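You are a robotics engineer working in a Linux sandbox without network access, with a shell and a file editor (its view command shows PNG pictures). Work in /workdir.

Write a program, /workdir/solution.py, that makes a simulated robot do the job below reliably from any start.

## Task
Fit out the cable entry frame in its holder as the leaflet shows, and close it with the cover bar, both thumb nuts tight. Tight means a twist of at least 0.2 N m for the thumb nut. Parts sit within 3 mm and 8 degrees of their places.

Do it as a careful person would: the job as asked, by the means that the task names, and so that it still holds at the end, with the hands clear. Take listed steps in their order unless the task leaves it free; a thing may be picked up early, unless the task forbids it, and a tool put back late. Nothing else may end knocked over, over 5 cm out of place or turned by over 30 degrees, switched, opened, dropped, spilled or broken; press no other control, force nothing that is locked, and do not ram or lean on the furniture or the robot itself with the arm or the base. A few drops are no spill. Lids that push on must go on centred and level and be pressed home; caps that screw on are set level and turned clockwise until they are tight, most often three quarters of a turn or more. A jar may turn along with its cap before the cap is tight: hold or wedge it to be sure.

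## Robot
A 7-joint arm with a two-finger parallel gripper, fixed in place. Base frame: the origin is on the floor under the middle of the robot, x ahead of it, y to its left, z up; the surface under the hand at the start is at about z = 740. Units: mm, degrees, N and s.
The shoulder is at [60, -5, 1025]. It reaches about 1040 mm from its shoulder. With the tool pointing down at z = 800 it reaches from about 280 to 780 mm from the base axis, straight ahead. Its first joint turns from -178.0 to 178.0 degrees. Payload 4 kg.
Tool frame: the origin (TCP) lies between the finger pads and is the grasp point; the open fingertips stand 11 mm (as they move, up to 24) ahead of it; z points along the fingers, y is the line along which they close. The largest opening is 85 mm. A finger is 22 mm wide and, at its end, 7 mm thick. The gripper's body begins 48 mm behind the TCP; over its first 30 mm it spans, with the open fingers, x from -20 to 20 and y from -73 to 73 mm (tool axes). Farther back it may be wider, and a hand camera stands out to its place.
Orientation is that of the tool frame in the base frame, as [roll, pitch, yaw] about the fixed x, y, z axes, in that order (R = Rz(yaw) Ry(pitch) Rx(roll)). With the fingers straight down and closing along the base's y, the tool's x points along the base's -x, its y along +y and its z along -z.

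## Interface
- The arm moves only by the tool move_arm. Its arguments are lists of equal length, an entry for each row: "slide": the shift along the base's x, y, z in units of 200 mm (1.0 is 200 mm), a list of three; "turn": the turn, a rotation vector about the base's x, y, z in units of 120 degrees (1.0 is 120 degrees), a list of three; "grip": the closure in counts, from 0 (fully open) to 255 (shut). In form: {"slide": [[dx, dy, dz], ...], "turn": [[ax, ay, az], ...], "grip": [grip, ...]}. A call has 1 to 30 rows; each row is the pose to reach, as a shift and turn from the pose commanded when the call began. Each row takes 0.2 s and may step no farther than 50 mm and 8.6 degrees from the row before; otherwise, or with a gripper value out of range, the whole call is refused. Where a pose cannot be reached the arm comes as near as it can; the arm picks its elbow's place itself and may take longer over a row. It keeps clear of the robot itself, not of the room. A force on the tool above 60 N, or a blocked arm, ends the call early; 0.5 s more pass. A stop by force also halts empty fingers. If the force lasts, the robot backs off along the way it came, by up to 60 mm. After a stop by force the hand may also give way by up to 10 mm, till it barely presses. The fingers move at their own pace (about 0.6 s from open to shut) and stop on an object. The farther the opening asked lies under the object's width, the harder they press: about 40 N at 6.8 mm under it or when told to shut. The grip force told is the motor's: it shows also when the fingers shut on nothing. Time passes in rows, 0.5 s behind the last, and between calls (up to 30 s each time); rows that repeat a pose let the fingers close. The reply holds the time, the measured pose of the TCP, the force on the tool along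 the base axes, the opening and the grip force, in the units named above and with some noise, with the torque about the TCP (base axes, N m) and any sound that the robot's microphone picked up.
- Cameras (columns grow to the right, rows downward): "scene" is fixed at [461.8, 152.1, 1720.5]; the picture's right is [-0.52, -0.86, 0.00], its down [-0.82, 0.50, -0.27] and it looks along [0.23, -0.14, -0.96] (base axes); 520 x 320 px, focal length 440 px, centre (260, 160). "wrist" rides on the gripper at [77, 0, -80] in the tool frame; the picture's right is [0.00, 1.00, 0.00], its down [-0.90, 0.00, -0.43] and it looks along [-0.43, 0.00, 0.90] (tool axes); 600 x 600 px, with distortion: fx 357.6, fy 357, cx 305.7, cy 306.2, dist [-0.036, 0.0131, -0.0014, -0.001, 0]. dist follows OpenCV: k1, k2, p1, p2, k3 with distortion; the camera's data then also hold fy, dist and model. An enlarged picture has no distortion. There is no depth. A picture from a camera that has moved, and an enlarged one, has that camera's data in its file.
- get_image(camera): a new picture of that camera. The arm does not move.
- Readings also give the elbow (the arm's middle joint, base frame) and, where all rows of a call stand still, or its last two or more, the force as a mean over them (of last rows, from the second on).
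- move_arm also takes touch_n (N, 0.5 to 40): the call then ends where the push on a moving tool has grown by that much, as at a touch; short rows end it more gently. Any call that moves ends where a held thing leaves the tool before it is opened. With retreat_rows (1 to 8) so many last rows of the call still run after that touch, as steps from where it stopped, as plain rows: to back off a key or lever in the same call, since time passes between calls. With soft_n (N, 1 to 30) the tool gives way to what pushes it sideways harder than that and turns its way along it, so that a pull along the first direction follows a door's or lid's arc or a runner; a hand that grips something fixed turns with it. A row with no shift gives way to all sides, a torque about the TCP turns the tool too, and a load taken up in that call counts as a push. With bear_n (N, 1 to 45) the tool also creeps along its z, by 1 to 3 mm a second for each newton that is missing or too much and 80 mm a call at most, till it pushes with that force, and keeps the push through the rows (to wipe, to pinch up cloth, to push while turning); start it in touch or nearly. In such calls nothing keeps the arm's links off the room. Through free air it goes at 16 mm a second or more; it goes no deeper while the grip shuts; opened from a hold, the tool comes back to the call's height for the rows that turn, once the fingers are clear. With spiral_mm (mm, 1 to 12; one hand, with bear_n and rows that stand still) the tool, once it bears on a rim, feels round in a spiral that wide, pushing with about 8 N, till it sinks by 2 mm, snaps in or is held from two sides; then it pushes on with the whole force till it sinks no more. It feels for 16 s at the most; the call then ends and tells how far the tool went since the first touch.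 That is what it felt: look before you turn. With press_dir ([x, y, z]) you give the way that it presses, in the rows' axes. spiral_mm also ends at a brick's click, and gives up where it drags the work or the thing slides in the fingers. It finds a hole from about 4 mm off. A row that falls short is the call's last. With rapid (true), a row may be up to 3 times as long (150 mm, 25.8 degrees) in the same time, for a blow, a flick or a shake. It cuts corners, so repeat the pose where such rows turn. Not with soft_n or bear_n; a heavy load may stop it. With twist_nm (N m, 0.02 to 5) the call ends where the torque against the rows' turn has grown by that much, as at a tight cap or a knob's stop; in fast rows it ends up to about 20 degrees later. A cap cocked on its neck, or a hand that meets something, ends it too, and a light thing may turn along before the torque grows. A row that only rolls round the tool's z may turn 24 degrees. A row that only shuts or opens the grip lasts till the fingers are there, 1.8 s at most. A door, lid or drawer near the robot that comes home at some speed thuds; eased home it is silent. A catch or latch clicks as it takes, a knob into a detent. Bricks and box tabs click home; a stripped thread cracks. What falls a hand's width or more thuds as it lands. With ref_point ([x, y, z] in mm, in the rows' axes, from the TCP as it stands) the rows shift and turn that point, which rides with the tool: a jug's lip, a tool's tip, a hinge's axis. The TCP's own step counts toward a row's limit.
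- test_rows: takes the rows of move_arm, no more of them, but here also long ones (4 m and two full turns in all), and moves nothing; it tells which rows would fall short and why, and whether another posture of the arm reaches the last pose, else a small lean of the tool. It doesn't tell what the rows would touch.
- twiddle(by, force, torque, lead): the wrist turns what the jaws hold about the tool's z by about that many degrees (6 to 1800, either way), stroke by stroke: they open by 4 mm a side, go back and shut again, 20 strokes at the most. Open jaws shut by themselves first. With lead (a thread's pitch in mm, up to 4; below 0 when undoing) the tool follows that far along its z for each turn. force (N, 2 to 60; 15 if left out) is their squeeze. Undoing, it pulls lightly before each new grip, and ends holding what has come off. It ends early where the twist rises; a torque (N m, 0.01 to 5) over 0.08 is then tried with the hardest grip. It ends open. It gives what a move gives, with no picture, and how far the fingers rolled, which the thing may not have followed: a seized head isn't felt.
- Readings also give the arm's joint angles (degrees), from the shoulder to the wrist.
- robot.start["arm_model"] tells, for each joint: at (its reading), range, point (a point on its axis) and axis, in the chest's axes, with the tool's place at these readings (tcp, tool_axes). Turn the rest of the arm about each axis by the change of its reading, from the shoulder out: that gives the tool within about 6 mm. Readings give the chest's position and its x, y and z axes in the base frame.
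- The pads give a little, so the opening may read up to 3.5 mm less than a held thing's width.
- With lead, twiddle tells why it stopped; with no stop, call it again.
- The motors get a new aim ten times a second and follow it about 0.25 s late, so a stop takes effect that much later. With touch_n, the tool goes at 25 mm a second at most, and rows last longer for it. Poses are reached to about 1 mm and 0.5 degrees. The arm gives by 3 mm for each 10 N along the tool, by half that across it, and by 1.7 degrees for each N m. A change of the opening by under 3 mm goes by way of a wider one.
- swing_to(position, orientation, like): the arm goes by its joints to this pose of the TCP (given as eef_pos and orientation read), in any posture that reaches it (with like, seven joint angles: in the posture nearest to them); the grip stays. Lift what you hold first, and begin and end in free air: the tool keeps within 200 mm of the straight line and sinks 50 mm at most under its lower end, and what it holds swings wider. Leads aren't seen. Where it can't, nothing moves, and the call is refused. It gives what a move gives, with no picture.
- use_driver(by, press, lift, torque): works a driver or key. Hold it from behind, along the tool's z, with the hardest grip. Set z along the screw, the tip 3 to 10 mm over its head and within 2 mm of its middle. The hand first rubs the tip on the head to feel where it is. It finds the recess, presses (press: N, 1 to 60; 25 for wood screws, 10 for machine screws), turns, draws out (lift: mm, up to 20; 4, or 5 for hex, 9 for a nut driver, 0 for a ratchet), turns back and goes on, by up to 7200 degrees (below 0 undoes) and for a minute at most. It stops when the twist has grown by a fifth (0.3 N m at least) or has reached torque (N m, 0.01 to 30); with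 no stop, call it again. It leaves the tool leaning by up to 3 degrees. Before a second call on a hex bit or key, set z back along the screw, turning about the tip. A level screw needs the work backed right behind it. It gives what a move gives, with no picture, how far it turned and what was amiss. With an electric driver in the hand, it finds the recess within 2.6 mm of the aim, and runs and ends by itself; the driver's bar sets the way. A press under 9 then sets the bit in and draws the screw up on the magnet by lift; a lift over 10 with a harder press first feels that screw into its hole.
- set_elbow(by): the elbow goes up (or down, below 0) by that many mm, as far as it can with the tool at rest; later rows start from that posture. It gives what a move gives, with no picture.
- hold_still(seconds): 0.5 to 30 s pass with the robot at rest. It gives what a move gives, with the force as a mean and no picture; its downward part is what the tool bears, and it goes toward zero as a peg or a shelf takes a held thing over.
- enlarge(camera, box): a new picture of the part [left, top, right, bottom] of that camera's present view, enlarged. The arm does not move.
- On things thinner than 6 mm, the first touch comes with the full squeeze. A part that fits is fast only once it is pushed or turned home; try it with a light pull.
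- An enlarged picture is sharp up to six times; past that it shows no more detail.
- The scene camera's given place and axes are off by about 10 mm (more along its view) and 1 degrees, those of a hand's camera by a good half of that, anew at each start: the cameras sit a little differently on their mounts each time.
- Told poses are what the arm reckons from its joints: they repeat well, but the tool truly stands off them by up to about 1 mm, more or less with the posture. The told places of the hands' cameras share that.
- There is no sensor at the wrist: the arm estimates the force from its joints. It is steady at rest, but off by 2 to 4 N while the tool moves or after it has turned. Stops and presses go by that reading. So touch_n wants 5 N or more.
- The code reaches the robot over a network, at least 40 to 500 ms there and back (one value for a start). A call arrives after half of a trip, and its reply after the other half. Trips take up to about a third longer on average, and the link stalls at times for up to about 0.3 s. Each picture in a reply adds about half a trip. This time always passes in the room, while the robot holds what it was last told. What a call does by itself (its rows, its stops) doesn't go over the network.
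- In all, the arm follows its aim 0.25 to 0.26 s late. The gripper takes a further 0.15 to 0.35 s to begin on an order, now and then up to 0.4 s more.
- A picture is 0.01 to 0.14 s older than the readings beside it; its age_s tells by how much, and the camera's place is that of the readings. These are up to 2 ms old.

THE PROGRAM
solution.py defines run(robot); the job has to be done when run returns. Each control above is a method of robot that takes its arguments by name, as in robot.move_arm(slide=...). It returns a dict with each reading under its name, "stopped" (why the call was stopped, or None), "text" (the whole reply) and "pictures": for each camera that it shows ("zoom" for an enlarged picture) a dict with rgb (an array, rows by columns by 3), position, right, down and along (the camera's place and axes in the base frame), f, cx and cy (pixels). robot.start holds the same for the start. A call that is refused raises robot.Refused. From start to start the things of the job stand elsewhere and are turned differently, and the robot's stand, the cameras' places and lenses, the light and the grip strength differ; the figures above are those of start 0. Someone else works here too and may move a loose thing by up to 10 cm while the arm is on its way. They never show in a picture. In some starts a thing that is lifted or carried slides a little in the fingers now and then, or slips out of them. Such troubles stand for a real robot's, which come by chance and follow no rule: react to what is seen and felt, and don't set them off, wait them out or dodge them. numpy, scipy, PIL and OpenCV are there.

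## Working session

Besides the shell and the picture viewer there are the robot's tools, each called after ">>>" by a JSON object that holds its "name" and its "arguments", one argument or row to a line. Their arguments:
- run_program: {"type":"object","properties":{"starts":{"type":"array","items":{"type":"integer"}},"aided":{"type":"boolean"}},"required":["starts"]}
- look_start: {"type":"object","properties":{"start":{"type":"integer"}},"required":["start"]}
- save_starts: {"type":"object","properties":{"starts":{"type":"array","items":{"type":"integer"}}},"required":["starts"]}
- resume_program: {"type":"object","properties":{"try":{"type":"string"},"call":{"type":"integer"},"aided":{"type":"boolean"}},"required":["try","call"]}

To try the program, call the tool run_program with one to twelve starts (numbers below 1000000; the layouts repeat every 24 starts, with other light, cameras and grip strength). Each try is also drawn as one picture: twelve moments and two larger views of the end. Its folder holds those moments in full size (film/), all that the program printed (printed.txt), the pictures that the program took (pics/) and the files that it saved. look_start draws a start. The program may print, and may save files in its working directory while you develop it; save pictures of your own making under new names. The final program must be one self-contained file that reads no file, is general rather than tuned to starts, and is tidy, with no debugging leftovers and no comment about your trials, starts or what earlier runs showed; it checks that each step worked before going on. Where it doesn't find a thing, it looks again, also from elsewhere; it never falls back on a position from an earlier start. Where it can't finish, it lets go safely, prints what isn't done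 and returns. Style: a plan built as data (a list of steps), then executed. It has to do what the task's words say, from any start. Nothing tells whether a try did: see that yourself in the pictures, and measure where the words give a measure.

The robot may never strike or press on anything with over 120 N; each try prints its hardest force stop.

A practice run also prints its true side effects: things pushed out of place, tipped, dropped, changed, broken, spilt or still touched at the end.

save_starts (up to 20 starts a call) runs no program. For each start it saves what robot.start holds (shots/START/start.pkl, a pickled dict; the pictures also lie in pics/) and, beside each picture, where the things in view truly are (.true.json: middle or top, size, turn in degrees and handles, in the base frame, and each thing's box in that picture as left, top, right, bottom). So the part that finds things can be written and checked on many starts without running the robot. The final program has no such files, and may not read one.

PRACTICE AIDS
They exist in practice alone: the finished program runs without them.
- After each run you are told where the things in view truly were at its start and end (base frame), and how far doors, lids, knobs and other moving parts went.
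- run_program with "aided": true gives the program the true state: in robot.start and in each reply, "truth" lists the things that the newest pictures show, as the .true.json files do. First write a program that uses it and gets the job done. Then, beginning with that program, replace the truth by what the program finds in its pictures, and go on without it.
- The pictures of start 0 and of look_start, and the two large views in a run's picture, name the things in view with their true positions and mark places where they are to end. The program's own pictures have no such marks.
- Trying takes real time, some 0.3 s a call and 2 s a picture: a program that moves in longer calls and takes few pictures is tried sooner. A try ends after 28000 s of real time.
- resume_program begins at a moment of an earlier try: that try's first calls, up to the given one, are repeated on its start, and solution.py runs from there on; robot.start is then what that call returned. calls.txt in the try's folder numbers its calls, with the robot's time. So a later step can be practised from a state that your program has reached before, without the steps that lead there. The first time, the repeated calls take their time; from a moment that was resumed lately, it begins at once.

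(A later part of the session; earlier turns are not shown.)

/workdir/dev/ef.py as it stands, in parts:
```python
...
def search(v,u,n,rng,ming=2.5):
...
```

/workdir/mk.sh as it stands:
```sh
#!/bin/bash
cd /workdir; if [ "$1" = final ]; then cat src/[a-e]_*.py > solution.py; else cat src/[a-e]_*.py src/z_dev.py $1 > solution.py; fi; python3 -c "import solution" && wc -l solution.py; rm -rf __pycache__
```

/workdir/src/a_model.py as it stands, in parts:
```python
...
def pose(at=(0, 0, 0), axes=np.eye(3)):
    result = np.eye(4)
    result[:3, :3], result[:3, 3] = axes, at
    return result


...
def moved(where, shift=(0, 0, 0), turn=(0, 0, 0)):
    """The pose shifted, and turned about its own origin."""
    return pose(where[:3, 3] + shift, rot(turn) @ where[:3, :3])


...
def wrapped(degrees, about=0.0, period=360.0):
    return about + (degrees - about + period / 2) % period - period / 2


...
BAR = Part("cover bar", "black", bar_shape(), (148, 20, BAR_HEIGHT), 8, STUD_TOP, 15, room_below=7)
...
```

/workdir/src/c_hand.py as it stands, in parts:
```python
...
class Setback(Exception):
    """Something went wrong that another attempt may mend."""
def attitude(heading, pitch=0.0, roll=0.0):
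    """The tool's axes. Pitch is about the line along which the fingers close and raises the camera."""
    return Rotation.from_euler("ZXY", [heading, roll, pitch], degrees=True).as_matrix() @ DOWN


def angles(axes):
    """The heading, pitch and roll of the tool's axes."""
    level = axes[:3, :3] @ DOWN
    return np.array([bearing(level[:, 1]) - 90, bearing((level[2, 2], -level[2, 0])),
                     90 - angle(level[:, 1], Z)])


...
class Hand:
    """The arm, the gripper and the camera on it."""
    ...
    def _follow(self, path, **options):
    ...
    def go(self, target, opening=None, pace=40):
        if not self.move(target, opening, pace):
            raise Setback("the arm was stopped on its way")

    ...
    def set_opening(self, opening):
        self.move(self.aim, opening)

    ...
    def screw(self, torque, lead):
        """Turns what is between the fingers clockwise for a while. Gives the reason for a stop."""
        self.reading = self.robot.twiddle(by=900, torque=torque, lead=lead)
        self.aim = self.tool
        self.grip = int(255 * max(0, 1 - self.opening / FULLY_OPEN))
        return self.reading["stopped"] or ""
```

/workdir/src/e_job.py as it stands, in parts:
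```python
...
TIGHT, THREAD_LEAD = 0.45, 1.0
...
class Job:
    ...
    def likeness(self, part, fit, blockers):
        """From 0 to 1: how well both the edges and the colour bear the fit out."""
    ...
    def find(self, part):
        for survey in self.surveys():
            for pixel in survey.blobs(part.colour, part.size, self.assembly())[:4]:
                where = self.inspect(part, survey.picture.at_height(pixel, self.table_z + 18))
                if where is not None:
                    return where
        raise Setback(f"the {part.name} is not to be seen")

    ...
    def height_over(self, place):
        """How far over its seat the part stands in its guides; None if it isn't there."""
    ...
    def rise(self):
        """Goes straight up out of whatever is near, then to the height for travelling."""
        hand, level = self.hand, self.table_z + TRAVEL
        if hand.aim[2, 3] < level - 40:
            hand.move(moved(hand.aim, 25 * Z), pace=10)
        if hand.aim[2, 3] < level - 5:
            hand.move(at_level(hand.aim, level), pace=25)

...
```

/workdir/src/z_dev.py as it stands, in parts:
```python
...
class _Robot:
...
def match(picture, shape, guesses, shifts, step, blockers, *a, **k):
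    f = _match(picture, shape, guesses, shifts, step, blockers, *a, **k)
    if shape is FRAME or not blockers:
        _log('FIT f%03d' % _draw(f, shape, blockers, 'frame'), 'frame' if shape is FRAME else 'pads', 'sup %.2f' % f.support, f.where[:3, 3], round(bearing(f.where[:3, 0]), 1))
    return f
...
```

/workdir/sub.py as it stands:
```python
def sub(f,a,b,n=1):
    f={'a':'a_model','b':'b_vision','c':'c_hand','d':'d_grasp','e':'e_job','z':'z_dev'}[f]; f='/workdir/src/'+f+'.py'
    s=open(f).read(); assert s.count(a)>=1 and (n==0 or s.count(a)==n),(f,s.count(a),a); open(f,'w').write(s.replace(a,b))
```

```bash
cd /workdir && cat > dev/x1.py <<'E'

def run(robot):
    h=Hand(_Robot(robot)); h.grip=140
    def yaw():
        r=robot.enlarge(camera='wrist',box=[200,280,400,480]); return [t['yaw'] for t in r['truth'] if t['name']=='thumb nut' and t['centre'][2]>800]
    print([t for t in robot.get_image(camera='wrist')['truth'] if t['name'] in('thumb nut','entry frame')])
    def tz(n=3):
        return [h.reading['torque'][2]]+[robot.hold_still(seconds=0.5)['torque'][2] for _ in range(n)]
    def turn(total,rows,**k):
        h._follow([moved(h.aim,turn=-total*(i+1)/rows*Z) for i in range(rows)],**k)
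    h.set_opening(0); print('shut',tz(),yaw(),h.reading['gripper_force'],h.opening)
    for tw in (0.1,0.15,0.2,0.25,0.3,0.4,0.5,0.7,1.0):
        turn(-30,6); a=angles(h.tool)[0]; y=yaw(); t=tz(1)
        turn(60,30,twist_nm=tw)
        print(tw,'from',y,t,'rolled',round(wrapped(a-angles(h.tool)[0]),1),(h.reading['stopped'] or '')[:60],h.reading.get('heard'),tz(),yaw(),h.opening,h.reading['ft_force'])
E
./mk.sh dev/x1.py
```

```text
1264 solution.py
```

>>> {"name": "resume_program", "arguments": {
  "try": "011_start0",
  "call": 246,
  "aided": true
}}

```text
start 0: the program ran to its end; ended at 763 s after 80 calls; force stops 0; side effects: entry nut is still touched; picture: runs/014_start0/film.png
truly, at the start (base frame, mm): large grey grommet middle [526.0, 192.0, 761.0], turned -128.0 degrees; large blue grommet middle [507.0, -55.0, 761.0], turned -56.0 degrees; small green grommet middle [671.0, 231.0, 750.0], turned -65.0 degrees; small red grommet middle [590.0, -186.0, 750.0], turned -72.0 degrees; cover bar middle [761.0, 258.0, 761.0], turned -61.0 degrees; thumb nut middle [754.0, -101.0, 755.0], turned -106.0 degrees; thumb nut middle [739.0, -155.0, 755.0], turned -106.0 degrees; entry frame middle [690.0, 50.0, 790.0], turned -90.0 degrees
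truly, at the end (base frame, mm): large grey grommet middle [690.0, 89.0, 785.0], turned -90.0 degrees; large blue grommet middle [690.0, 19.0, 785.0], turned 90.0 degrees; small green grommet middle [690.0, 54.0, 774.0], turned 90.0 degrees; small red grommet middle [690.0, 54.0, 795.0], turned 90.0 degrees; cover bar middle [689.0, 50.0, 811.0], turned 90.0 degrees; thumb nut middle [690.0, 116.0, 824.0], turned -52.0 degrees; thumb nut middle [739.0, -155.0, 755.0], turned -106.0 degrees; entry frame middle [690.0, 50.0, 790.0], turned -90.0 degrees; bar rest middle [761.0, 258.0, 748.0], turned -61.0 degrees; leaflet middle [965.0, 149.0, 873.0], turned -79.0 degrees; nut board middle [746.0, -128.0, 748.0], turned -106.0 degrees
[{'name': 'thumb nut', 'centre': [690.0, 116.0, 824.0], 'size': [26.0, 26.0, 15.0], 'yaw': -50.0, 'tilt': 0, 'foot_top_z': [817.0, 832.0]}, {'name': 'thumb nut', 'centre': [739.0, -155.0, 755.0], 'size': [26.0, 26.0, 15.0], 'yaw': -106.0, 'tilt': 0, 'foot_top_z': [748.0, 763.0]}, {'name': 'entry frame', 'centre': [690.0, 50.0, 790.0], 'size': [148.0, 20.0, 84.0], 'yaw': -90.0, 'tilt': 0, 'foot_top_z': [748.0, 832.0]}]
shut [-0.07, -0.04, -0.05, -0.07] [-50.0] 39.7 25.2
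0.1 from [-25.0] [-0.28, -0.11] rolled 0.7 stopped in row 2: the torque grew by the amount asked; the c None [-0.05, 0.01, -0.02, -0.03] [-25.0] 25.2 [-0.6, -0.8, -0.5]
0.15 from [5.0] [0.01, 0.02] rolled 6.9 stopped in row 5: the torque grew by the amount asked; the c None [0.02, 0.0, 0.0, -0.01] [-2.0] 25.2 [-0.3, -0.7, -0.9]
0.2 from [28.0] [0.02, 0.07] rolled 38.7 stopped in row 21: the torque grew by the amount asked; the  None [0.12, 0.14, 0.15, 0.14] [-11.0] 25.2 [-1.0, -2.1, -0.2]
0.25 from [20.0] [-0.02, 0.03] rolled 47.9 stopped in row 25: the torque grew by the amount asked; the  None [0.06, 0.09, 0.05, 0.04] [-28.0] 25.2 [0.6, -2.4, 0.3]
0.3 from [2.0] [-0.01, 0.03] rolled 32.0 stopped in row 17: the torque grew by the amount asked; the  None [-0.04, 0.02, 0.01, 0.04] [-29.0] 25.2 [0.8, 0.1, 1.4]
0.4 from [1.0] [-0.01, -0.03] rolled 34.1 stopped in row 18: the torque grew by the amount asked; the  None [0.01, 0.0, -0.01, 0.0] [-32.0] 25.2 [-1.0, 0.4, -0.4]
0.5 from [-2.0] [0.11, 0.09] rolled 59.4  None [0.36, 0.31, 0.3, 0.21] [-51.0] 26.0 [-0.2, 0.2, -1.7]
0.7 from [-35.0] [-0.3, -0.05] rolled 58.9  None [0.1, 0.12, 0.04, 0.07] [-52.0] 26.0 [0.7, 0.9, -0.8]
1.0 from [-35.0] [-0.25, -0.16] rolled 58.6  None [0.26, 0.14, 0.14, 0.03] [-52.0] 26.0 [0.2, 1.0, -1.8]
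```

```bash
cd /workdir && cat > dev/x1.py <<'E'

def run(robot):
    h=Hand(_Robot(robot)); h.grip=140
    def yaw():
        r=robot.enlarge(camera='wrist',box=[200,280,400,480]); return [t['yaw'] for t in r['truth'] if t['name']=='thumb nut' and t['centre'][2]>800]
    def turn(total,rows,**k):
        h._follow([moved(h.aim,turn=-total*(i+1)/rows*Z) for i in range(rows)],**k)
    home=pose([690,116.8,845.5],attitude(-180))
    for tq in (0.2,0.25,0.3,0.35,0.4,0.6,1.0):
        h.go(home,38); h.set_opening(0); turn(-80,14); y=yaw(); h.set_opening(38)
        s=h.screw(tq,1.0); r=h.reading
        print(tq,'from',y,'to',yaw(),r['fingers rolled'],r['strokes'],s,r.get('heard'),r['eef_pos'])
    h.go(home,38); h.set_opening(0); turn(-70,14); h.set_opening(38); h.go(home,38)
    base=np.mean([robot.hold_still(seconds=0.5)['torque'][2] for _ in range(4)])
    h.set_opening(0); out=[]
    for i in range(22):
        turn(4,1); out.append((h.reading['torque'][2],yaw()[0]))
    print(base,out)
E
./mk.sh dev/x1.py
```

```text
1267 solution.py
```

>>> {"name": "resume_program", "arguments": {
  "try": "011_start0",
  "call": 246,
  "aided": true
}}

```text
start 0: the program ran to its end; ended at 936 s after 105 calls; force stops 0; side effects: entry nut is still touched; picture: runs/015_start0/film.png
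truly, at the start (base frame, mm): large grey grommet middle [526.0, 192.0, 761.0], turned -128.0 degrees; large blue grommet middle [507.0, -55.0, 761.0], turned -56.0 degrees; small green grommet middle [671.0, 231.0, 750.0], turned -65.0 degrees; small red grommet middle [590.0, -186.0, 750.0], turned -72.0 degrees; cover bar middle [761.0, 258.0, 761.0], turned -61.0 degrees; thumb nut middle [754.0, -101.0, 755.0], turned -106.0 degrees; thumb nut middle [739.0, -155.0, 755.0], turned -106.0 degrees; entry frame middle [690.0, 50.0, 790.0], turned -90.0 degrees
truly, at the end (base frame, mm): large grey grommet middle [690.0, 89.0, 785.0], turned -90.0 degrees; large blue grommet middle [690.0, 19.0, 785.0], turned 90.0 degrees; cover bar middle [689.0, 51.0, 811.0], turned 90.0 degrees; thumb nut middle [690.0, 116.0, 824.0], turned -51.0 degrees; thumb nut middle [739.0, -155.0, 755.0], turned -106.0 degrees; entry frame middle [690.0, 50.0, 790.0], turned -90.0 degrees; bar rest middle [761.0, 258.0, 748.0], turned -61.0 degrees; leaflet middle [965.0, 149.0, 873.0], turned -79.0 degrees; nut board middle [746.0, -128.0, 748.0], turned -106.0 degrees
0.2 from [30.0] to [-29.0] 41.0 2 the twist at the wrist rose to the torque asked for None [689.8, 117.5, 845.9]
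0.25 from [51.0] to [-41.0] 95.0 3 the twist at the wrist rose to the torque asked for None [689.4, 116.5, 845.6]
0.3 from [35.0] to [-47.0] 71.0 3 the twist at the wrist rose to the torque asked for None [690.5, 116.2, 845.3]
0.35 from [33.0] to [-49.0] 71.0 3 the twist at the wrist rose to the torque asked for None [688.8, 117.2, 845.5]
0.4 from [31.0] to [-51.0] 108.0 3 the twist at the wrist rose to the torque asked for None [689.7, 117.3, 845.6]
0.6 from [2.0] to [-50.0] 250.0 5 it turns too hard, or the strokes slip, at about 0.55 N m None [689.3, 117.3, 844.6]
1.0 from [30.0] to [-50.0] 430.0 9 it turns too hard, or the strokes slip, at about 0.53 N m None [689.5, 116.2, 842.7]
-0.0975 [(0.05, 16.0), (0.01, 12.0), (0.1, 8.0), (0.01, 4.0), (0.19, 0.0), (-0.05, -4.0), (0.0, -8.0), (-0.01, -12.0), (-0.06, -16.0), (0.11, -20.0), (0.09, -24.0), (0.19, -28.0), (0.35, -32.0), (0.27, -36.0), (0.39, -40.0), (0.39, -43.0), (0.36, -47.0), (0.36, -50.0), (0.49, -51.0), (0.35, -51.0), (0.27, -51.0), (0.3, -51.0)]
```

```bash
cd /workdir && python3 - <<'E'
from sub import sub
sub('a',"(13.05, (-1.5","(13.15, (-1.5")
sub('a',"(-9.85, 9.85), (-BAR","(-9.93, 9.93), (-BAR")
sub('a',"from collections.abc","import re\nfrom collections.abc")
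sub('c','''Gives the reason for a stop."""''','''Gives the twist that stopped it, if any."""''')
sub('c','''        return self.reading["stopped"] or ""
''','''        stop = self.reading["stopped"]
        if not stop or "torque asked" in stop:
            return torque if stop else 0.0
        slipping_at = re.search(r"([\\d.]+) N m", stop)
        if not slipping_at:
            raise Setback(stop)
        return float(slipping_at[1])
''')
sub('e',"TIGHT, THREAD_LEAD = 0.45, 1.0","TWIST, ENOUGH_TWIST, THREAD_LEAD = 0.4, 0.3, 1.0")
sub('e','''        stop = ""
        for _ in range(6):
            stop = stop or self.hand.screw(TIGHT, THREAD_LEAD)
        self.rise()
        height = self.height_over(place)
        if "torque asked" not in stop or height is None or height > 1.5:
''','''        firm = 0  # how often in a row the nut has withstood the twist
        for _ in range(8):
            firm = firm + 1 if self.hand.screw(TWIST, THREAD_LEAD) >= ENOUGH_TWIST else 0
            if firm == 2:
                break
        self.rise()
        height = self.height_over(place)
        if firm < 2 or height is None or height > 2:
''')
sub('e',"""        seen = self.likeness(part, fit, blockers) > 0.45
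""","""        seen = self.likeness(part, fit, blockers) > 0.6
""")
E
./mk.sh
cat > rep.py <<'E'
import sys,glob,re,os
for d in sorted(glob.glob(f'/workdir/runs/{sys.argv[1]}_start*'),key=lambda s:int(s.split('start')[1])):
    if not os.path.exists(d+'/log.txt'): continue
    L=open(d+'/log.txt').read().split('\n'); print('==',d.split('/')[-1])
    step=''
    for i,l in enumerate(L):
        if l.startswith('STEP'): step=l[5:].split(' cpu')[0]
        if l.startswith('SETBACK'):
            prev=[x for x in L[:i] if x.startswith('  #')][-1]
            nxt=[x for x in L[i:] if x.startswith('FIT')]
            m=re.match(r'\s*(#\d+).*?(\[.*?\]).* w (\S+) j3/7 \S+ \S+(.*)',prev)
            print('  ',l[8:],'|',m[1],m[2],m[3],m[4][:50],'| then',nxt[0][nxt[0].find('[(['):] if nxt and '[([' in nxt[0] else '')
        if l.startswith('LINE_UP') and '(0, 0)' not in l: print('  ',l)
E
```

```text
1258 solution.py
```

>>> {"name": "run_program", "arguments": {
  "starts": [1,2,3,4,5,6,7,8,9,10,11,12],
  "aided": true
}}

```text
start 1: the program ran to its end; ended at 1143 s after 389 calls; force stops 0; side effects: none; picture: runs/016_start1/film.png
truly, at the start (base frame, mm): large grey grommet middle [542.0, 95.0, 761.0], turned -118.0 degrees; large blue grommet middle [554.0, -4.0, 761.0], turned -61.0 degrees; small green grommet middle [698.0, 198.0, 750.0], turned -85.0 degrees; small red grommet middle [592.0, -212.0, 750.0], turned -77.0 degrees; cover bar middle [835.0, 280.0, 761.0], turned -60.0 degrees; thumb nut middle [749.0, -135.0, 755.0], turned -97.0 degrees; thumb nut middle [742.0, -191.0, 755.0], turned -97.0 degrees; entry frame middle [690.0, 50.0, 790.0], turned -90.0 degrees
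truly, at the end (base frame, mm): large grey grommet middle [690.0, 89.0, 785.0], turned -90.0 degrees; large blue grommet middle [690.0, 19.0, 785.0], turned -90.0 degrees; small green grommet middle [690.0, 54.0, 774.0], turned -90.0 degrees; small red grommet middle [690.0, 54.0, 795.0], turned -90.0 degrees; cover bar middle [690.0, 50.0, 811.0], turned -90.0 degrees; thumb nut middle [690.0, -16.0, 824.0], turned -135.0 degrees; thumb nut middle [690.0, 116.0, 824.0], turned -133.0 degrees; entry frame middle [690.0, 50.0, 790.0], turned -90.0 degrees; nut board middle [745.0, -163.0, 748.0], turned -97.0 degrees; leaflet middle [962.0, -47.0, 873.0], turned -106.0 degrees; bar rest middle [835.0, 280.0, 748.0], turned -60.0 degrees
fit the red grommet: the small red grommet is not in the fingers
fit the cover bar: the cover bar needs another grasp
fit the cover bar: the cover bar has turned in the fingers
fit the cover bar: the cover bar has turned in the fingers
fit the cover bar: the cover bar needs another grasp
The frame is fitted out and closed, and both thumb nuts are tight.

start 2: the program ran to its end; ended at 1682 s after 252 calls; force stops 0; side effects: none; picture: runs/016_start2/film.png
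truly, at the start (base frame, mm): large grey grommet middle [527.0, 126.0, 761.0], turned -80.0 degrees; large blue grommet middle [641.0, -116.0, 761.0], turned -121.0 degrees; small green grommet middle [729.0, 188.0, 750.0], turned -123.0 degrees; small red grommet middle [507.0, -154.0, 750.0], turned -97.0 degrees; cover bar middle [726.0, 304.0, 761.0], turned -58.0 degrees; thumb nut middle [780.0, -149.0, 755.0], turned -120.0 degrees; thumb nut middle [752.0, -198.0, 755.0], turned -120.0 degrees; entry frame middle [690.0, 50.0, 790.0], turned -90.0 degrees
truly, at the end (base frame, mm): large grey grommet middle [690.0, 89.0, 785.0], turned -90.0 degrees; large blue grommet middle [690.0, 19.0, 785.0], turned -90.0 degrees; small green grommet middle [690.0, 54.0, 774.0], turned -90.0 degrees; small red grommet middle [690.0, 54.0, 795.0], turned -90.0 degrees; cover bar middle [690.0, 49.0, 811.0], turned -90.0 degrees; thumb nut middle [690.0, 116.0, 824.0], turned 168.0 degrees; thumb nut middle [690.0, -16.0, 824.0], turned -179.0 degrees; entry frame middle [690.0, 50.0, 790.0], turned -90.0 degrees; nut board middle [766.0, -174.0, 748.0], turned -120.0 degrees; leaflet middle [953.0, 57.0, 873.0], turned -87.0 degrees; bar rest middle [726.0, 304.0, 748.0], turned -58.0 degrees
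tighten the second thumb nut: the grip shut on nothing
The frame is fitted out and closed, and both thumb nuts are tight.

start 3: the program ran to its end; ended at 7470 s after 451 calls; force stops 0; side effects: none; picture: runs/016_start3/film.png
truly, at the start (base frame, mm): large grey grommet middle [595.0, 123.0, 761.0], turned -100.0 degrees; large blue grommet middle [555.0, -16.0, 761.0], turned -95.0 degrees; small green grommet middle [558.0, 302.0, 750.0], turned -103.0 degrees; small red grommet middle [616.0, -195.0, 750.0], turned -89.0 degrees; cover bar middle [782.0, 281.0, 761.0], turned -74.0 degrees; thumb nut middle [699.0, -152.0, 755.0], turned -66.0 degrees; thumb nut middle [722.0, -203.0, 755.0], turned -66.0 degrees; nut board middle [711.0, -178.0, 748.0], turned -66.0 degrees
truly, at the end (base frame, mm): large grey grommet middle [690.0, 89.0, 785.0], turned -90.0 degrees; large blue grommet middle [690.0, 19.0, 785.0], turned -90.0 degrees; small green grommet middle [690.0, 54.0, 774.0], turned -90.0 degrees; small red grommet middle [690.0, 54.0, 795.0], turned -90.0 degrees; cover bar middle [690.0, 50.0, 811.0], turned 89.0 degrees; thumb nut middle [690.0, 116.0, 824.0], turned -114.0 degrees; thumb nut middle [690.0, -16.0, 824.0], turned -122.0 degrees; entry frame middle [690.0, 50.0, 790.0], turned -90.0 degrees; nut board middle [711.0, -178.0, 748.0], turned -66.0 degrees; leaflet middle [963.0, 62.0, 873.0], turned -89.0 degrees; bar rest middle [782.0, 281.0, 748.0], turned -74.0 degrees
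fit the grey grommet: the large grey grommet can't be made out in the fingers
fit the cover bar: the cover bar needs another grasp
tighten the first thumb nut: the thumb nut is not tight on the bar
tighten the first thumb nut: the thumb nut is not tight on the bar
tighten the first thumb nut: the thumb nut is not tight on the bar
tighten the first thumb nut: the thumb nut is not tight on the bar
tighten the second thumb nut: the thumb nut is not tight on the bar
tighten the second thumb nut: the thumb nut is not tight on the bar
tighten the second thumb nut: the thumb nut is not tight on the bar
tighten the second thumb nut: the thumb nut is not tight on the bar
tighten the second thumb nut: the thumb nut is not tight on the bar
tighten the second thumb nut: the thumb nut is not tight on the bar
tighten the second thumb nut: the thumb nut is not tight on the bar
tighten the second thumb nut: the thumb nut is not tight on the bar
Not done: tighten the second thumb nut

start 4: the program ran to its end; ended at 807 s after 247 calls; force stops 0; side effects: none; picture: runs/016_start4/film.png
truly, at the start (base frame, mm): large grey grommet middle [644.0, 222.0, 761.0], turned -126.0 degrees; large blue grommet middle [657.0, -139.0, 761.0], turned -104.0 degrees; small green grommet middle [604.0, 308.0, 750.0], turned -58.0 degrees; small red grommet middle [611.0, -130.0, 750.0], turned -63.0 degrees; cover bar middle [769.0, 279.0, 761.0], turned -102.0 degrees; thumb nut middle [762.0, -160.0, 755.0], turned -121.0 degrees; thumb nut middle [733.0, -208.0, 755.0], turned -121.0 degrees; entry frame middle [690.0, 50.0, 790.0], turned -90.0 degrees
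truly, at the end (base frame, mm): large grey grommet middle [689.0, 89.0, 785.0], turned -90.0 degrees; large blue grommet middle [690.0, 19.0, 785.0], turned -89.0 degrees; small green grommet middle [690.0, 54.0, 774.0], turned -90.0 degrees; small red grommet middle [690.0, 54.0, 795.0], turned -90.0 degrees; cover bar middle [689.0, 50.0, 811.0], turned -90.0 degrees; thumb nut middle [690.0, -16.0, 824.0], turned -158.0 degrees; thumb nut middle [690.0, 116.0, 824.0], turned -156.0 degrees; entry frame middle [690.0, 50.0, 790.0], turned -90.0 degrees; nut board middle [747.0, -184.0, 748.0], turned -121.0 degrees; bar rest middle [769.0, 279.0, 748.0], turned -102.0 degrees; leaflet middle [1001.0, 102.0, 873.0], turned -71.0 degrees
fit the green grommet: the small green grommet is no longer where it was
fit the red grommet: the small red grommet is not in the fingers
The frame is fitted out and closed, and both thumb nuts are tight.

start 5: the program ran to its end; ended at 1239 s after 234 calls; force stops 0; side effects: none; picture: runs/016_start5/film.png
truly, at the start (base frame, mm): large grey grommet middle [590.0, 188.0, 761.0], turned -85.0 degrees; large blue grommet middle [563.0, 15.0, 761.0], turned -111.0 degrees; small green grommet middle [659.0, 247.0, 750.0], turned -96.0 degrees; small red grommet middle [556.0, -192.0, 750.0], turned -91.0 degrees; cover bar middle [748.0, 278.0, 761.0], turned -116.0 degrees; thumb nut middle [743.0, -131.0, 755.0], turned -116.0 degrees; thumb nut middle [718.0, -181.0, 755.0], turned -116.0 degrees
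truly, at the end (base frame, mm): large grey grommet middle [690.0, 89.0, 785.0], turned -90.0 degrees; large blue grommet middle [690.0, 19.0, 785.0], turned -90.0 degrees; small green grommet middle [689.0, 55.0, 774.0], turned -90.0 degrees; small red grommet middle [690.0, 55.0, 795.0], turned -90.0 degrees; cover bar middle [689.0, 50.0, 811.0], turned -90.0 degrees; thumb nut middle [690.0, 116.0, 824.0], turned -153.0 degrees; thumb nut middle [690.0, -16.0, 824.0], turned -157.0 degrees; entry frame middle [690.0, 50.0, 790.0], turned -90.0 degrees; nut board middle [730.0, -156.0, 748.0], turned -116.0 degrees; leaflet middle [956.0, 76.0, 873.0], turned -83.0 degrees; bar rest middle [748.0, 278.0, 748.0], turned -116.0 degrees
The frame is fitted out and closed, and both thumb nuts are tight.

start 6: the program ran to its end; ended at 1171 s after 221 calls; force stops 0; side effects: none; picture: runs/016_start6/film.png
truly, at the start (base frame, mm): large grey grommet middle [600.0, 184.0, 761.0], turned -98.0 degrees; large blue grommet middle [599.0, -112.0, 761.0], turned -108.0 degrees; small green grommet middle [601.0, 336.0, 750.0], turned -116.0 degrees; small red grommet middle [551.0, -125.0, 750.0], turned -73.0 degrees; cover bar middle [803.0, 180.0, 761.0], turned -121.0 degrees; thumb nut middle [733.0, -158.0, 755.0], turned -80.0 degrees; thumb nut middle [743.0, -213.0, 755.0], turned -80.0 degrees
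truly, at the end (base frame, mm): large grey grommet middle [689.0, 88.0, 785.0], turned -90.0 degrees; large blue grommet middle [690.0, 18.0, 785.0], turned -90.0 degrees; small green grommet middle [690.0, 53.0, 774.0], turned -90.0 degrees; small red grommet middle [690.0, 53.0, 795.0], turned -90.0 degrees; cover bar middle [690.0, 50.0, 811.0], turned -90.0 degrees; thumb nut middle [690.0, -16.0, 824.0], turned -118.0 degrees; thumb nut middle [690.0, 116.0, 824.0], turned -101.0 degrees; entry frame middle [690.0, 50.0, 790.0], turned -90.0 degrees; nut board middle [738.0, -185.0, 748.0], turned -80.0 degrees; bar rest middle [803.0, 180.0, 748.0], turned -121.0 degrees; leaflet middle [1050.0, -50.0, 873.0], turned -99.0 degrees
The frame is fitted out and closed, and both thumb nuts are tight.

start 7: the program ran to its end; ended at 940 s after 226 calls; force stops 0; side effects: none; picture: runs/016_start7/film.png
truly, at the start (base frame, mm): large grey grommet middle [535.0, 134.0, 761.0], turned -127.0 degrees; large blue grommet middle [541.0, -90.0, 761.0], turned -101.0 degrees; small green grommet middle [627.0, 343.0, 750.0], turned -97.0 degrees; small red grommet middle [617.0, -145.0, 750.0], turned -121.0 degrees; cover bar middle [730.0, 243.0, 761.0], turned -101.0 degrees; thumb nut middle [753.0, -100.0, 755.0], turned -79.0 degrees; thumb nut middle [763.0, -155.0, 755.0], turned -79.0 degrees; entry frame middle [690.0, 50.0, 790.0], turned -90.0 degrees
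truly, at the end (base frame, mm): large grey grommet middle [690.0, 90.0, 785.0], turned -90.0 degrees; large blue grommet middle [690.0, 20.0, 785.0], turned -90.0 degrees; small green grommet middle [690.0, 54.0, 774.0], turned -90.0 degrees; small red grommet middle [690.0, 54.0, 795.0], turned -90.0 degrees; cover bar middle [690.0, 50.0, 811.0], turned -90.0 degrees; thumb nut middle [690.0, -16.0, 824.0], turned -107.0 degrees; thumb nut middle [690.0, 116.0, 824.0], turned -120.0 degrees; entry frame middle [690.0, 50.0, 790.0], turned -90.0 degrees; nut board middle [758.0, -127.0, 748.0], turned -79.0 degrees; bar rest middle [730.0, 243.0, 748.0], turned -101.0 degrees; leaflet middle [961.0, 125.0, 873.0], turned -73.0 degrees
The frame is fitted out and closed, and both thumb nuts are tight.

start 8: the program ran to its end; ended at 960 s after 238 calls; force stops 0; side effects: none; picture: runs/016_start8/film.png
truly, at the start (base frame, mm): large grey grommet middle [574.0, 120.0, 761.0], turned -85.0 degrees; large blue grommet middle [766.0, -30.0, 761.0], turned -114.0 degrees; small green grommet middle [563.0, 284.0, 750.0], turned -124.0 degrees; small red grommet middle [519.0, -75.0, 750.0], turned -106.0 degrees; cover bar middle [750.0, 290.0, 761.0], turned -95.0 degrees; thumb nut middle [709.0, -155.0, 755.0], turned -58.0 degrees; thumb nut middle [738.0, -202.0, 755.0], turned -58.0 degrees; entry frame middle [690.0, 50.0, 790.0], turned -90.0 degrees
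truly, at the end (base frame, mm): large grey grommet middle [690.0, 90.0, 785.0], turned -90.0 degrees; large blue grommet middle [690.0, 20.0, 785.0], turned -90.0 degrees; small green grommet middle [690.0, 54.0, 774.0], turned -90.0 degrees; small red grommet middle [689.0, 54.0, 795.0], turned -90.0 degrees; cover bar middle [689.0, 50.0, 811.0], turned -90.0 degrees; thumb nut middle [690.0, -16.0, 824.0], turned -85.0 degrees; thumb nut middle [690.0, 116.0, 824.0], turned -81.0 degrees; entry frame middle [690.0, 50.0, 790.0], turned -90.0 degrees; nut board middle [723.0, -178.0, 748.0], turned -58.0 degrees; leaflet middle [949.0, -56.0, 873.0], turned -79.0 degrees; bar rest middle [750.0, 290.0, 748.0], turned -95.0 degrees
fit the blue grommet: the large blue grommet is not in the fingers
The frame is fitted out and closed, and both thumb nuts are tight.

start 9: the program ran to its end; ended at 184 s after 80 calls; force stops 0; side effects: none; picture: runs/016_start9/film.png
truly, at the start (base frame, mm): large grey grommet middle [612.0, 134.0, 761.0], turned -124.0 degrees; large blue grommet middle [587.0, -59.0, 761.0], turned -94.0 degrees; small green grommet middle [623.0, 306.0, 750.0], turned -118.0 degrees; small red grommet middle [583.0, -155.0, 750.0], turned -102.0 degrees; cover bar middle [731.0, 237.0, 761.0], turned -71.0 degrees; thumb nut middle [756.0, -115.0, 755.0], turned -96.0 degrees; thumb nut middle [751.0, -171.0, 755.0], turned -96.0 degrees; entry frame middle [690.0, 50.0, 790.0], turned -90.0 degrees
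truly, at the end (base frame, mm): large grey grommet middle [690.0, 89.0, 785.0], turned -90.0 degrees; large blue grommet middle [587.0, -59.0, 761.0], turned -94.0 degrees; small green grommet middle [623.0, 306.0, 750.0], turned -118.0 degrees; small red grommet middle [583.0, -155.0, 750.0], turned -102.0 degrees; cover bar middle [731.0, 237.0, 761.0], turned -71.0 degrees; thumb nut middle [756.0, -115.0, 755.0], turned -96.0 degrees; bar rest middle [731.0, 237.0, 748.0], turned -71.0 degrees; entry frame middle [690.0, 50.0, 790.0], turned -90.0 degrees; leaflet middle [967.0, 84.0, 873.0], turned -106.0 degrees
fit the green grommet: the arm was stopped on its way
fit the green grommet: the arm was stopped on its way
fit the green grommet: the arm was stopped on its way
fit the green grommet: the arm was stopped on its way
fit the green grommet: the arm was stopped on its way
fit the green grommet: the arm was stopped on its way
fit the green grommet: the arm was stopped on its way
fit the green grommet: the arm was stopped on its way
Not done: fit the green grommet; fit the red grommet; fit the blue grommet; fit the cover bar; put on the first thumb nut; tighten the first thumb nut; put on the second thumb nut; tighten the second thumb nut

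start 10: the program ran to its end; ended at 1567 s after 288 calls; force stops 0; side effects: none; picture: runs/016_start10/film.png
truly, at the start (base frame, mm): large grey grommet middle [611.0, 95.0, 761.0], turned -76.0 degrees; large blue grommet middle [509.0, -47.0, 761.0], turned -74.0 degrees; small green grommet middle [535.0, 226.0, 750.0], turned -78.0 degrees; small red grommet middle [671.0, -138.0, 750.0], turned -122.0 degrees; cover bar middle [697.0, 243.0, 761.0], turned -91.0 degrees; thumb nut middle [754.0, -155.0, 755.0], turned -60.0 degrees; thumb nut middle [783.0, -203.0, 755.0], turned -60.0 degrees; entry frame middle [690.0, 50.0, 790.0], turned -90.0 degrees
truly, at the end (base frame, mm): large grey grommet middle [690.0, 89.0, 785.0], turned -90.0 degrees; large blue grommet middle [690.0, 19.0, 785.0], turned -90.0 degrees; small green grommet middle [690.0, 54.0, 774.0], turned -90.0 degrees; small red grommet middle [690.0, 54.0, 795.0], turned -90.0 degrees; cover bar middle [690.0, 51.0, 811.0], turned -90.0 degrees; thumb nut middle [690.0, 116.0, 824.0], turned -108.0 degrees; thumb nut middle [690.0, -16.0, 824.0], turned -121.0 degrees; entry frame middle [690.0, 50.0, 790.0], turned -90.0 degrees; nut board middle [769.0, -179.0, 748.0], turned -60.0 degrees; bar rest middle [697.0, 243.0, 748.0], turned -91.0 degrees
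put on the first thumb nut: the arm was stopped on its way
tighten the first thumb nut: the thumb nut is not tight on the bar
put on the second thumb nut: the arm was stopped on its way
put on the second thumb nut: the arm was stopped on its way
put on the second thumb nut: the arm was stopped on its way
put on the second thumb nut: the arm was stopped on its way
put on the second thumb nut: the arm was stopped on its way
The frame is fitted out and closed, and both thumb nuts are tight.

start 11: the program ran to its end; ended at 168 s after 83 calls; force stops 0; side effects: none; picture: runs/016_start11/film.png
truly, at the start (base frame, mm): large grey grommet middle [559.0, 162.0, 761.0], turned -124.0 degrees; large blue grommet middle [580.0, -32.0, 761.0], turned -127.0 degrees; small green grommet middle [622.0, 274.0, 750.0], turned -107.0 degrees; small red grommet middle [553.0, -206.0, 750.0], turned -71.0 degrees; cover bar middle [764.0, 194.0, 761.0], turned -73.0 degrees; thumb nut middle [789.0, -8.0, 755.0], turned -88.0 degrees; thumb nut middle [791.0, -64.0, 755.0], turned -88.0 degrees; entry frame middle [690.0, 50.0, 790.0], turned -90.0 degrees
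truly, at the end (base frame, mm): large grey grommet middle [690.0, 88.0, 785.0], turned -90.0 degrees; large blue grommet middle [580.0, -32.0, 761.0], turned -127.0 degrees; small green grommet middle [622.0, 274.0, 750.0], turned -107.0 degrees; small red grommet middle [553.0, -206.0, 750.0], turned -71.0 degrees; cover bar middle [764.0, 194.0, 761.0], turned -73.0 degrees; thumb nut middle [789.0, -8.0, 755.0], turned -88.0 degrees; thumb nut middle [791.0, -64.0, 755.0], turned -88.0 degrees; bar rest middle [764.0, 194.0, 748.0], turned -73.0 degrees; entry frame middle [690.0, 50.0, 790.0], turned -90.0 degrees; nut board middle [790.0, -36.0, 748.0], turned -88.0 degrees; leaflet middle [980.0, 134.0, 873.0], turned -89.0 degrees
fit the green grommet: the arm was stopped on its way
fit the green grommet: the arm was stopped on its way
fit the green grommet: the arm was stopped on its way
fit the green grommet: the arm was stopped on its way
fit the green grommet: the arm was stopped on its way
fit the green grommet: the arm was stopped on its way
fit the green grommet: the arm was stopped on its way
fit the green grommet: the arm was stopped on its way
Not done: fit the green grommet; fit the red grommet; fit the blue grommet; fit the cover bar; put on the first thumb nut; tighten the first thumb nut; put on the second thumb nut; tighten the second thumb nut

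start 12: the program ran to its end; ended at 4724 s after 324 calls; force stops 0; side effects: none; picture: runs/016_start12/film.png
truly, at the start (base frame, mm): large grey grommet middle [615.0, 172.0, 761.0], turned -83.0 degrees; large blue grommet middle [573.0, -70.0, 761.0], turned -86.0 degrees; small green grommet middle [594.0, 242.0, 750.0], turned -82.0 degrees; small red grommet middle [639.0, -104.0, 750.0], turned -101.0 degrees; cover bar middle [823.0, 150.0, 761.0], turned -91.0 degrees; thumb nut middle [699.0, -133.0, 755.0], turned -85.0 degrees; thumb nut middle [704.0, -189.0, 755.0], turned -85.0 degrees; entry frame middle [690.0, 50.0, 790.0], turned -90.0 degrees; nut board middle [702.0, -161.0, 748.0], turned -85.0 degrees; bar rest middle [823.0, 150.0, 748.0], turned -91.0 degrees
truly, at the end (base frame, mm): large grey grommet middle [690.0, 89.0, 785.0], turned -90.0 degrees; large blue grommet middle [691.0, 19.0, 785.0], turned -90.0 degrees; small green grommet middle [690.0, 54.0, 774.0], turned -90.0 degrees; small red grommet middle [690.0, 54.0, 795.0], turned -90.0 degrees; cover bar middle [690.0, 50.0, 811.0], turned -90.0 degrees; thumb nut middle [690.0, 116.0, 824.0], turned -145.0 degrees; thumb nut middle [704.0, -189.0, 755.0], turned -85.0 degrees; entry frame middle [690.0, 50.0, 790.0], turned -90.0 degrees; bar rest middle [823.0, 150.0, 748.0], turned -91.0 degrees; nut board middle [702.0, -161.0, 748.0], turned -85.0 degrees; leaflet middle [1006.0, -21.0, 873.0], turned -83.0 degrees
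fit the green grommet: the small green grommet is not in the fingers
tighten the first thumb nut: the thumb nut is not tight on the bar
tighten the first thumb nut: the thumb nut is not tight on the bar
tighten the first thumb nut: the thumb nut is not tight on the bar
tighten the first thumb nut: the thumb nut is not tight on the bar
tighten the first thumb nut: the thumb nut is not tight on the bar
tighten the first thumb nut: the thumb nut is not tight on the bar
tighten the first thumb nut: the thumb nut is not tight on the bar
tighten the first thumb nut: the thumb nut is not tight on the bar
Not done: tighten the first thumb nut; put on the second thumb nut; tighten the second thumb nut
```

```bash
cd /workdir; python3 rep.py 016 | cut -c1-240
```

```text
== 016_start1
   LINE_UP grey (0.7, 0)
   LINE_UP grey (-0.7, 0)
   LINE_UP grey (0, 1)
   LINE_UP grey (0, -1)
   the small red grommet is not in the fingers | #121 [669.8, 3.1, 889.2] 0.0  heard: thud stopped in row 8: the held thing left | then [([619.0, -140.0, 750.0], -83.0, 0)]
   the cover bar needs another grasp | #193 [816.3, 272.7, 889.9] 22.4  | then [([488.0, 58.0, 745.0], 73.0, 180)]
   the arm was stopped on its way | #196 [525.3, 51.2, 889.3] 0.0  stopped in row 1: the held thing left the tool; t | then [([488.0, 58.0, 745.0], 73.0, 180)]
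   the cover bar has turned in the fingers | #214 [690.8, 49.1, 863.2] 20.1  | then [([691.0, 49.0, 843.0], 90.0, 177)]
   the cover bar has turned in the fingers | #255 [689.8, 50.2, 861.8] 20.1  | then [([622.0, 51.0, 750.0], -83.0, 90)]
   the arm was stopped on its way | #258 [549.7, 41.6, 889.5] 0.0  heard: thud stopped in row 10: the held thing lef | then [([622.0, 51.0, 750.0], -83.0, 90)]
   the cover bar needs another grasp | #273 [621.0, 51.5, 889.3] 11.2  | then [([459.0, 19.0, 745.0], -26.0, 180)]
== 016_start2
   the grip shut on nothing | #238 [673.7, -7.4, 842.6] 0.0  fingers rolled: 0.0 strokes: 0 stopped: the grip  | then [([690.0, 116.0, 824.0], 167.0, 0), ([690.0, -16.0, 824.0], -173.0, 0)]
== 016_start3
   the large grey grommet can't be made out in the fingers | #25 [595.2, 122.8, 889.5] 19.9  | then [([480.0, 120.0, 761.0], -163.0, 0)]
   the cover bar needs another grasp | #152 [778.4, 279.6, 889.3] 22.1  | then [([499.0, 99.0, 745.0], 133.0, 0)]
   the thumb nut is not tight on the bar | #226 [651.4, 137.2, 946.1] 85.1  | then [([690.0, 116.0, 824.0], -97.0, 0), ([722.0, -203.0, 755.0], -66.0, 0)]
   the thumb nut is not tight on the bar | #243 [651.6, 137.6, 946.2] 84.8  | then [([690.0, 116.0, 824.0], -106.0, 0), ([722.0, -203.0, 755.0], -66.0, 0)]
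   the thumb nut is not tight on the bar | #260 [651.3, 137.7, 946.4] 85.1  | then [([690.0, 116.0, 824.0], -112.0, 0), ([722.0, -203.0, 755.0], -66.0, 0)]
   the thumb nut is not tight on the bar | #277 [651.1, 137.7, 946.2] 84.8  | then [([690.0, 116.0, 824.0], -116.0, 0), ([722.0, -203.0, 755.0], -66.0, 0)]
   the thumb nut is not tight on the bar | #331 [656.5, 13.4, 946.3] 84.8  | then [([690.0, 116.0, 824.0], -117.0, 0), ([690.0, -16.0, 824.0], -98.0, 0)]
   the thumb nut is not tight on the bar | #348 [656.2, 13.1, 945.7] 85.1  | then [([690.0, 116.0, 824.0], -117.0, 0), ([690.0, -16.0, 824.0], -108.0, 0)]
   the thumb nut is not tight on the bar | #365 [656.7, 12.7, 945.7] 85.1  | then [([690.0, 116.0, 824.0], -116.0, 0), ([690.0, -16.0, 824.0], -113.0, 0)]
   the thumb nut is not tight on the bar | #382 [656.2, 13.2, 946.0] 85.1  | then [([690.0, 116.0, 824.0], -116.0, 0), ([690.0, -16.0, 824.0], -117.0, 0)]
   the thumb nut is not tight on the bar | #399 [657.0, 12.6, 946.1] 85.1  | then [([690.0, 116.0, 824.0], -116.0, 0), ([690.0, -16.0, 824.0], -119.0, 0)]
   the thumb nut is not tight on the bar | #416 [657.0, 12.8, 946.0] 85.1  | then [([690.0, 116.0, 824.0], -115.0, 0), ([690.0, -16.0, 824.0], -120.0, 0)]
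   the thumb nut is not tight on the bar | #433 [656.4, 12.8, 946.1] 85.1  | then [([690.0, 116.0, 824.0], -115.0, 0), ([690.0, -16.0, 824.0], -121.0, 0)]
   the thumb nut is not tight on the bar | #450 [656.6, 13.4, 946.4] 85.1  | then 
== 016_start4
   the small green grommet is no longer where it was | #46 [604.1, 308.4, 826.2] 50.0  | then [([662.0, 342.0, 750.0], -6.0, 0)]
   the small red grommet is not in the fingers | #88 [611.2, -129.4, 889.5] 10.0  heard: thud | then [([611.0, -130.0, 750.0], -63.0, 0)]
== 016_start5
== 016_start6
== 016_start7
== 016_start8
   the large blue grommet is not in the fingers | #106 [758.6, -30.4, 890.0] 0.0  heard: thud | then [([760.0, -30.0, 761.0], -114.0, 0)]
== 016_start9
   the arm was stopped on its way | #45 [609.9, 267.0, 920.5] 50.4  out of reach, approached as far as the arm can: r | then [([623.0, 306.0, 750.0], -118.0, 0)]
   the arm was stopped on its way | #50 [610.2, 268.3, 920.5] 50.4  out of reach, approached as far as the arm can: r | then [([623.0, 306.0, 750.0], -118.0, 0)]
   the arm was stopped on its way | #55 [608.5, 269.6, 920.3] 50.4  out of reach, approached as far as the arm can: r | then [([623.0, 306.0, 750.0], -118.0, 0)]
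   the arm was stopped on its way | #60 [610.1, 267.2, 920.7] 50.4  out of reach, approached as far as the arm can: r | then [([623.0, 306.0, 750.0], -118.0, 0)]
   the arm was stopped on its way | #65 [608.6, 268.0, 921.3] 50.4  out of reach, approached as far as the arm can: r | then [([623.0, 306.0, 750.0], -118.0, 0)]
   the arm was stopped on its way | #70 [609.4, 268.5, 921.3] 50.4  out of reach, approached as far as the arm can: r | then [([623.0, 306.0, 750.0], -118.0, 0)]
   the arm was stopped on its way | #75 [609.3, 267.7, 920.4] 50.4  out of reach, approached as far as the arm can: r | then [([623.0, 306.0, 750.0], -118.0, 0)]
   the arm was stopped on its way | #80 [608.1, 268.9, 921.8] 50.4  out of reach, approached as far as the arm can: r | then 
== 016_start10
   the arm was stopped on its way | #151 [761.4, -196.5, 889.2] 56.4  out of reach, approached as far as the arm can: r | then [([754.0, -155.0, 755.0], -60.0, 0), ([783.0, -203.0, 755.0], -60.0, 0)]
   the thumb nut is not tight on the bar | #192 [650.6, 138.5, 946.0] 85.2  | then [([690.0, 116.0, 824.0], -104.0, 0), ([783.0, -203.0, 755.0], -60.0, 0)]
   the arm was stopped on its way | #214 [766.1, -188.5, 889.3] 56.4  out of reach, approached as far as the arm can: r | then [([690.0, 116.0, 824.0], -108.0, 0), ([783.0, -203.0, 755.0], -60.0, 0)]
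   the arm was stopped on its way | #223 [763.1, -187.5, 888.5] 56.4  out of reach, approached as far as the arm can: r | then [([690.0, 116.0, 824.0], -108.0, 0), ([783.0, -203.0, 755.0], -60.0, 0)]
   the arm was stopped on its way | #232 [773.8, -194.0, 888.7] 56.4  out of reach, approached as far as the arm can: r | then [([690.0, 116.0, 824.0], -108.0, 0), ([783.0, -203.0, 755.0], -60.0, 0)]
   the arm was stopped on its way | #241 [764.4, -187.9, 888.9] 56.4  out of reach, approached as far as the arm can: r | then [([690.0, 116.0, 824.0], -108.0, 0), ([783.0, -203.0, 755.0], -60.0, 0)]
   the arm was stopped on its way | #250 [765.6, -187.4, 888.9] 56.4  out of reach, approached as far as the arm can: r | then [([690.0, 116.0, 824.0], -108.0, 0), ([783.0, -203.0, 755.0], -60.0, 0)]
== 016_start11
   the arm was stopped on its way | #48 [615.3, 257.9, 904.2] 50.5  out of reach, approached as far as the arm can: r | then [([622.0, 274.0, 750.0], -107.0, 0)]
   the arm was stopped on its way | #53 [615.6, 258.2, 904.6] 50.5  out of reach, approached as far as the arm can: r | then [([622.0, 274.0, 750.0], -107.0, 0)]
   the arm was stopped on its way | #58 [616.7, 258.2, 904.2] 50.5  out of reach, approached as far as the arm can: r | then [([622.0, 274.0, 750.0], -107.0, 0)]
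   the arm was stopped on its way | #63 [615.0, 257.7, 904.2] 50.5  out of reach, approached as far as the arm can: r | then [([622.0, 274.0, 750.0], -107.0, 0)]
   the arm was stopped on its way | #68 [615.3, 258.5, 904.9] 50.5  out of reach, approached as far as the arm can: r | then [([622.0, 274.0, 750.0], -107.0, 0)]
   the arm was stopped on its way | #73 [615.8, 257.8, 904.2] 50.5  out of reach, approached as far as the arm can: r | then [([622.0, 274.0, 750.0], -107.0, 0)]
   the arm was stopped on its way | #78 [616.1, 257.6, 904.3] 50.5  out of reach, approached as far as the arm can: r | then [([622.0, 274.0, 750.0], -107.0, 0)]
   the arm was stopped on its way | #83 [616.5, 257.6, 904.1] 50.5  out of reach, approached as far as the arm can: r | then 
== 016_start12
   the small green grommet is not in the fingers | #52 [592.0, 242.5, 889.9] 0.0  | then [([593.0, 242.0, 750.0], -82.0, 0)]
   the thumb nut is not tight on the bar | #206 [650.4, 138.2, 945.5] 84.9  | then [([690.0, 116.0, 824.0], -118.0, 0), ([704.0, -189.0, 755.0], -85.0, 0)]
   the thumb nut is not tight on the bar | #223 [650.3, 138.6, 945.5] 85.2  | then [([690.0, 115.0, 824.0], -129.0, 0), ([704.0, -189.0, 755.0], -85.0, 0)]
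   the thumb nut is not tight on the bar | #239 [649.3, 138.0, 946.1] 85.2  | then [([690.0, 116.0, 824.0], -134.0, 0), ([704.0, -189.0, 755.0], -85.0, 0)]
   the thumb nut is not tight on the bar | #256 [650.4, 138.3, 945.6] 85.2  | then [([690.0, 116.0, 824.0], -137.0, 0), ([704.0, -189.0, 755.0], -85.0, 0)]
   the thumb nut is not tight on the bar | #272 [650.1, 138.2, 945.7] 84.9  | then [([690.0, 116.0, 824.0], -140.0, 0), ([704.0, -189.0, 755.0], -85.0, 0)]
   the thumb nut is not tight on the bar | #289 [650.2, 138.0, 946.2] 85.2  | then [([690.0, 116.0, 824.0], -142.0, 0), ([704.0, -189.0, 755.0], -85.0, 0)]
   the thumb nut is not tight on the bar | #306 [650.2, 138.2, 945.7] 84.9  | then [([690.0, 116.0, 824.0], -144.0, 0), ([704.0, -189.0, 755.0], -85.0, 0)]
   the thumb nut is not tight on the bar | #323 [650.1, 138.7, 946.3] 85.2  | then 
```

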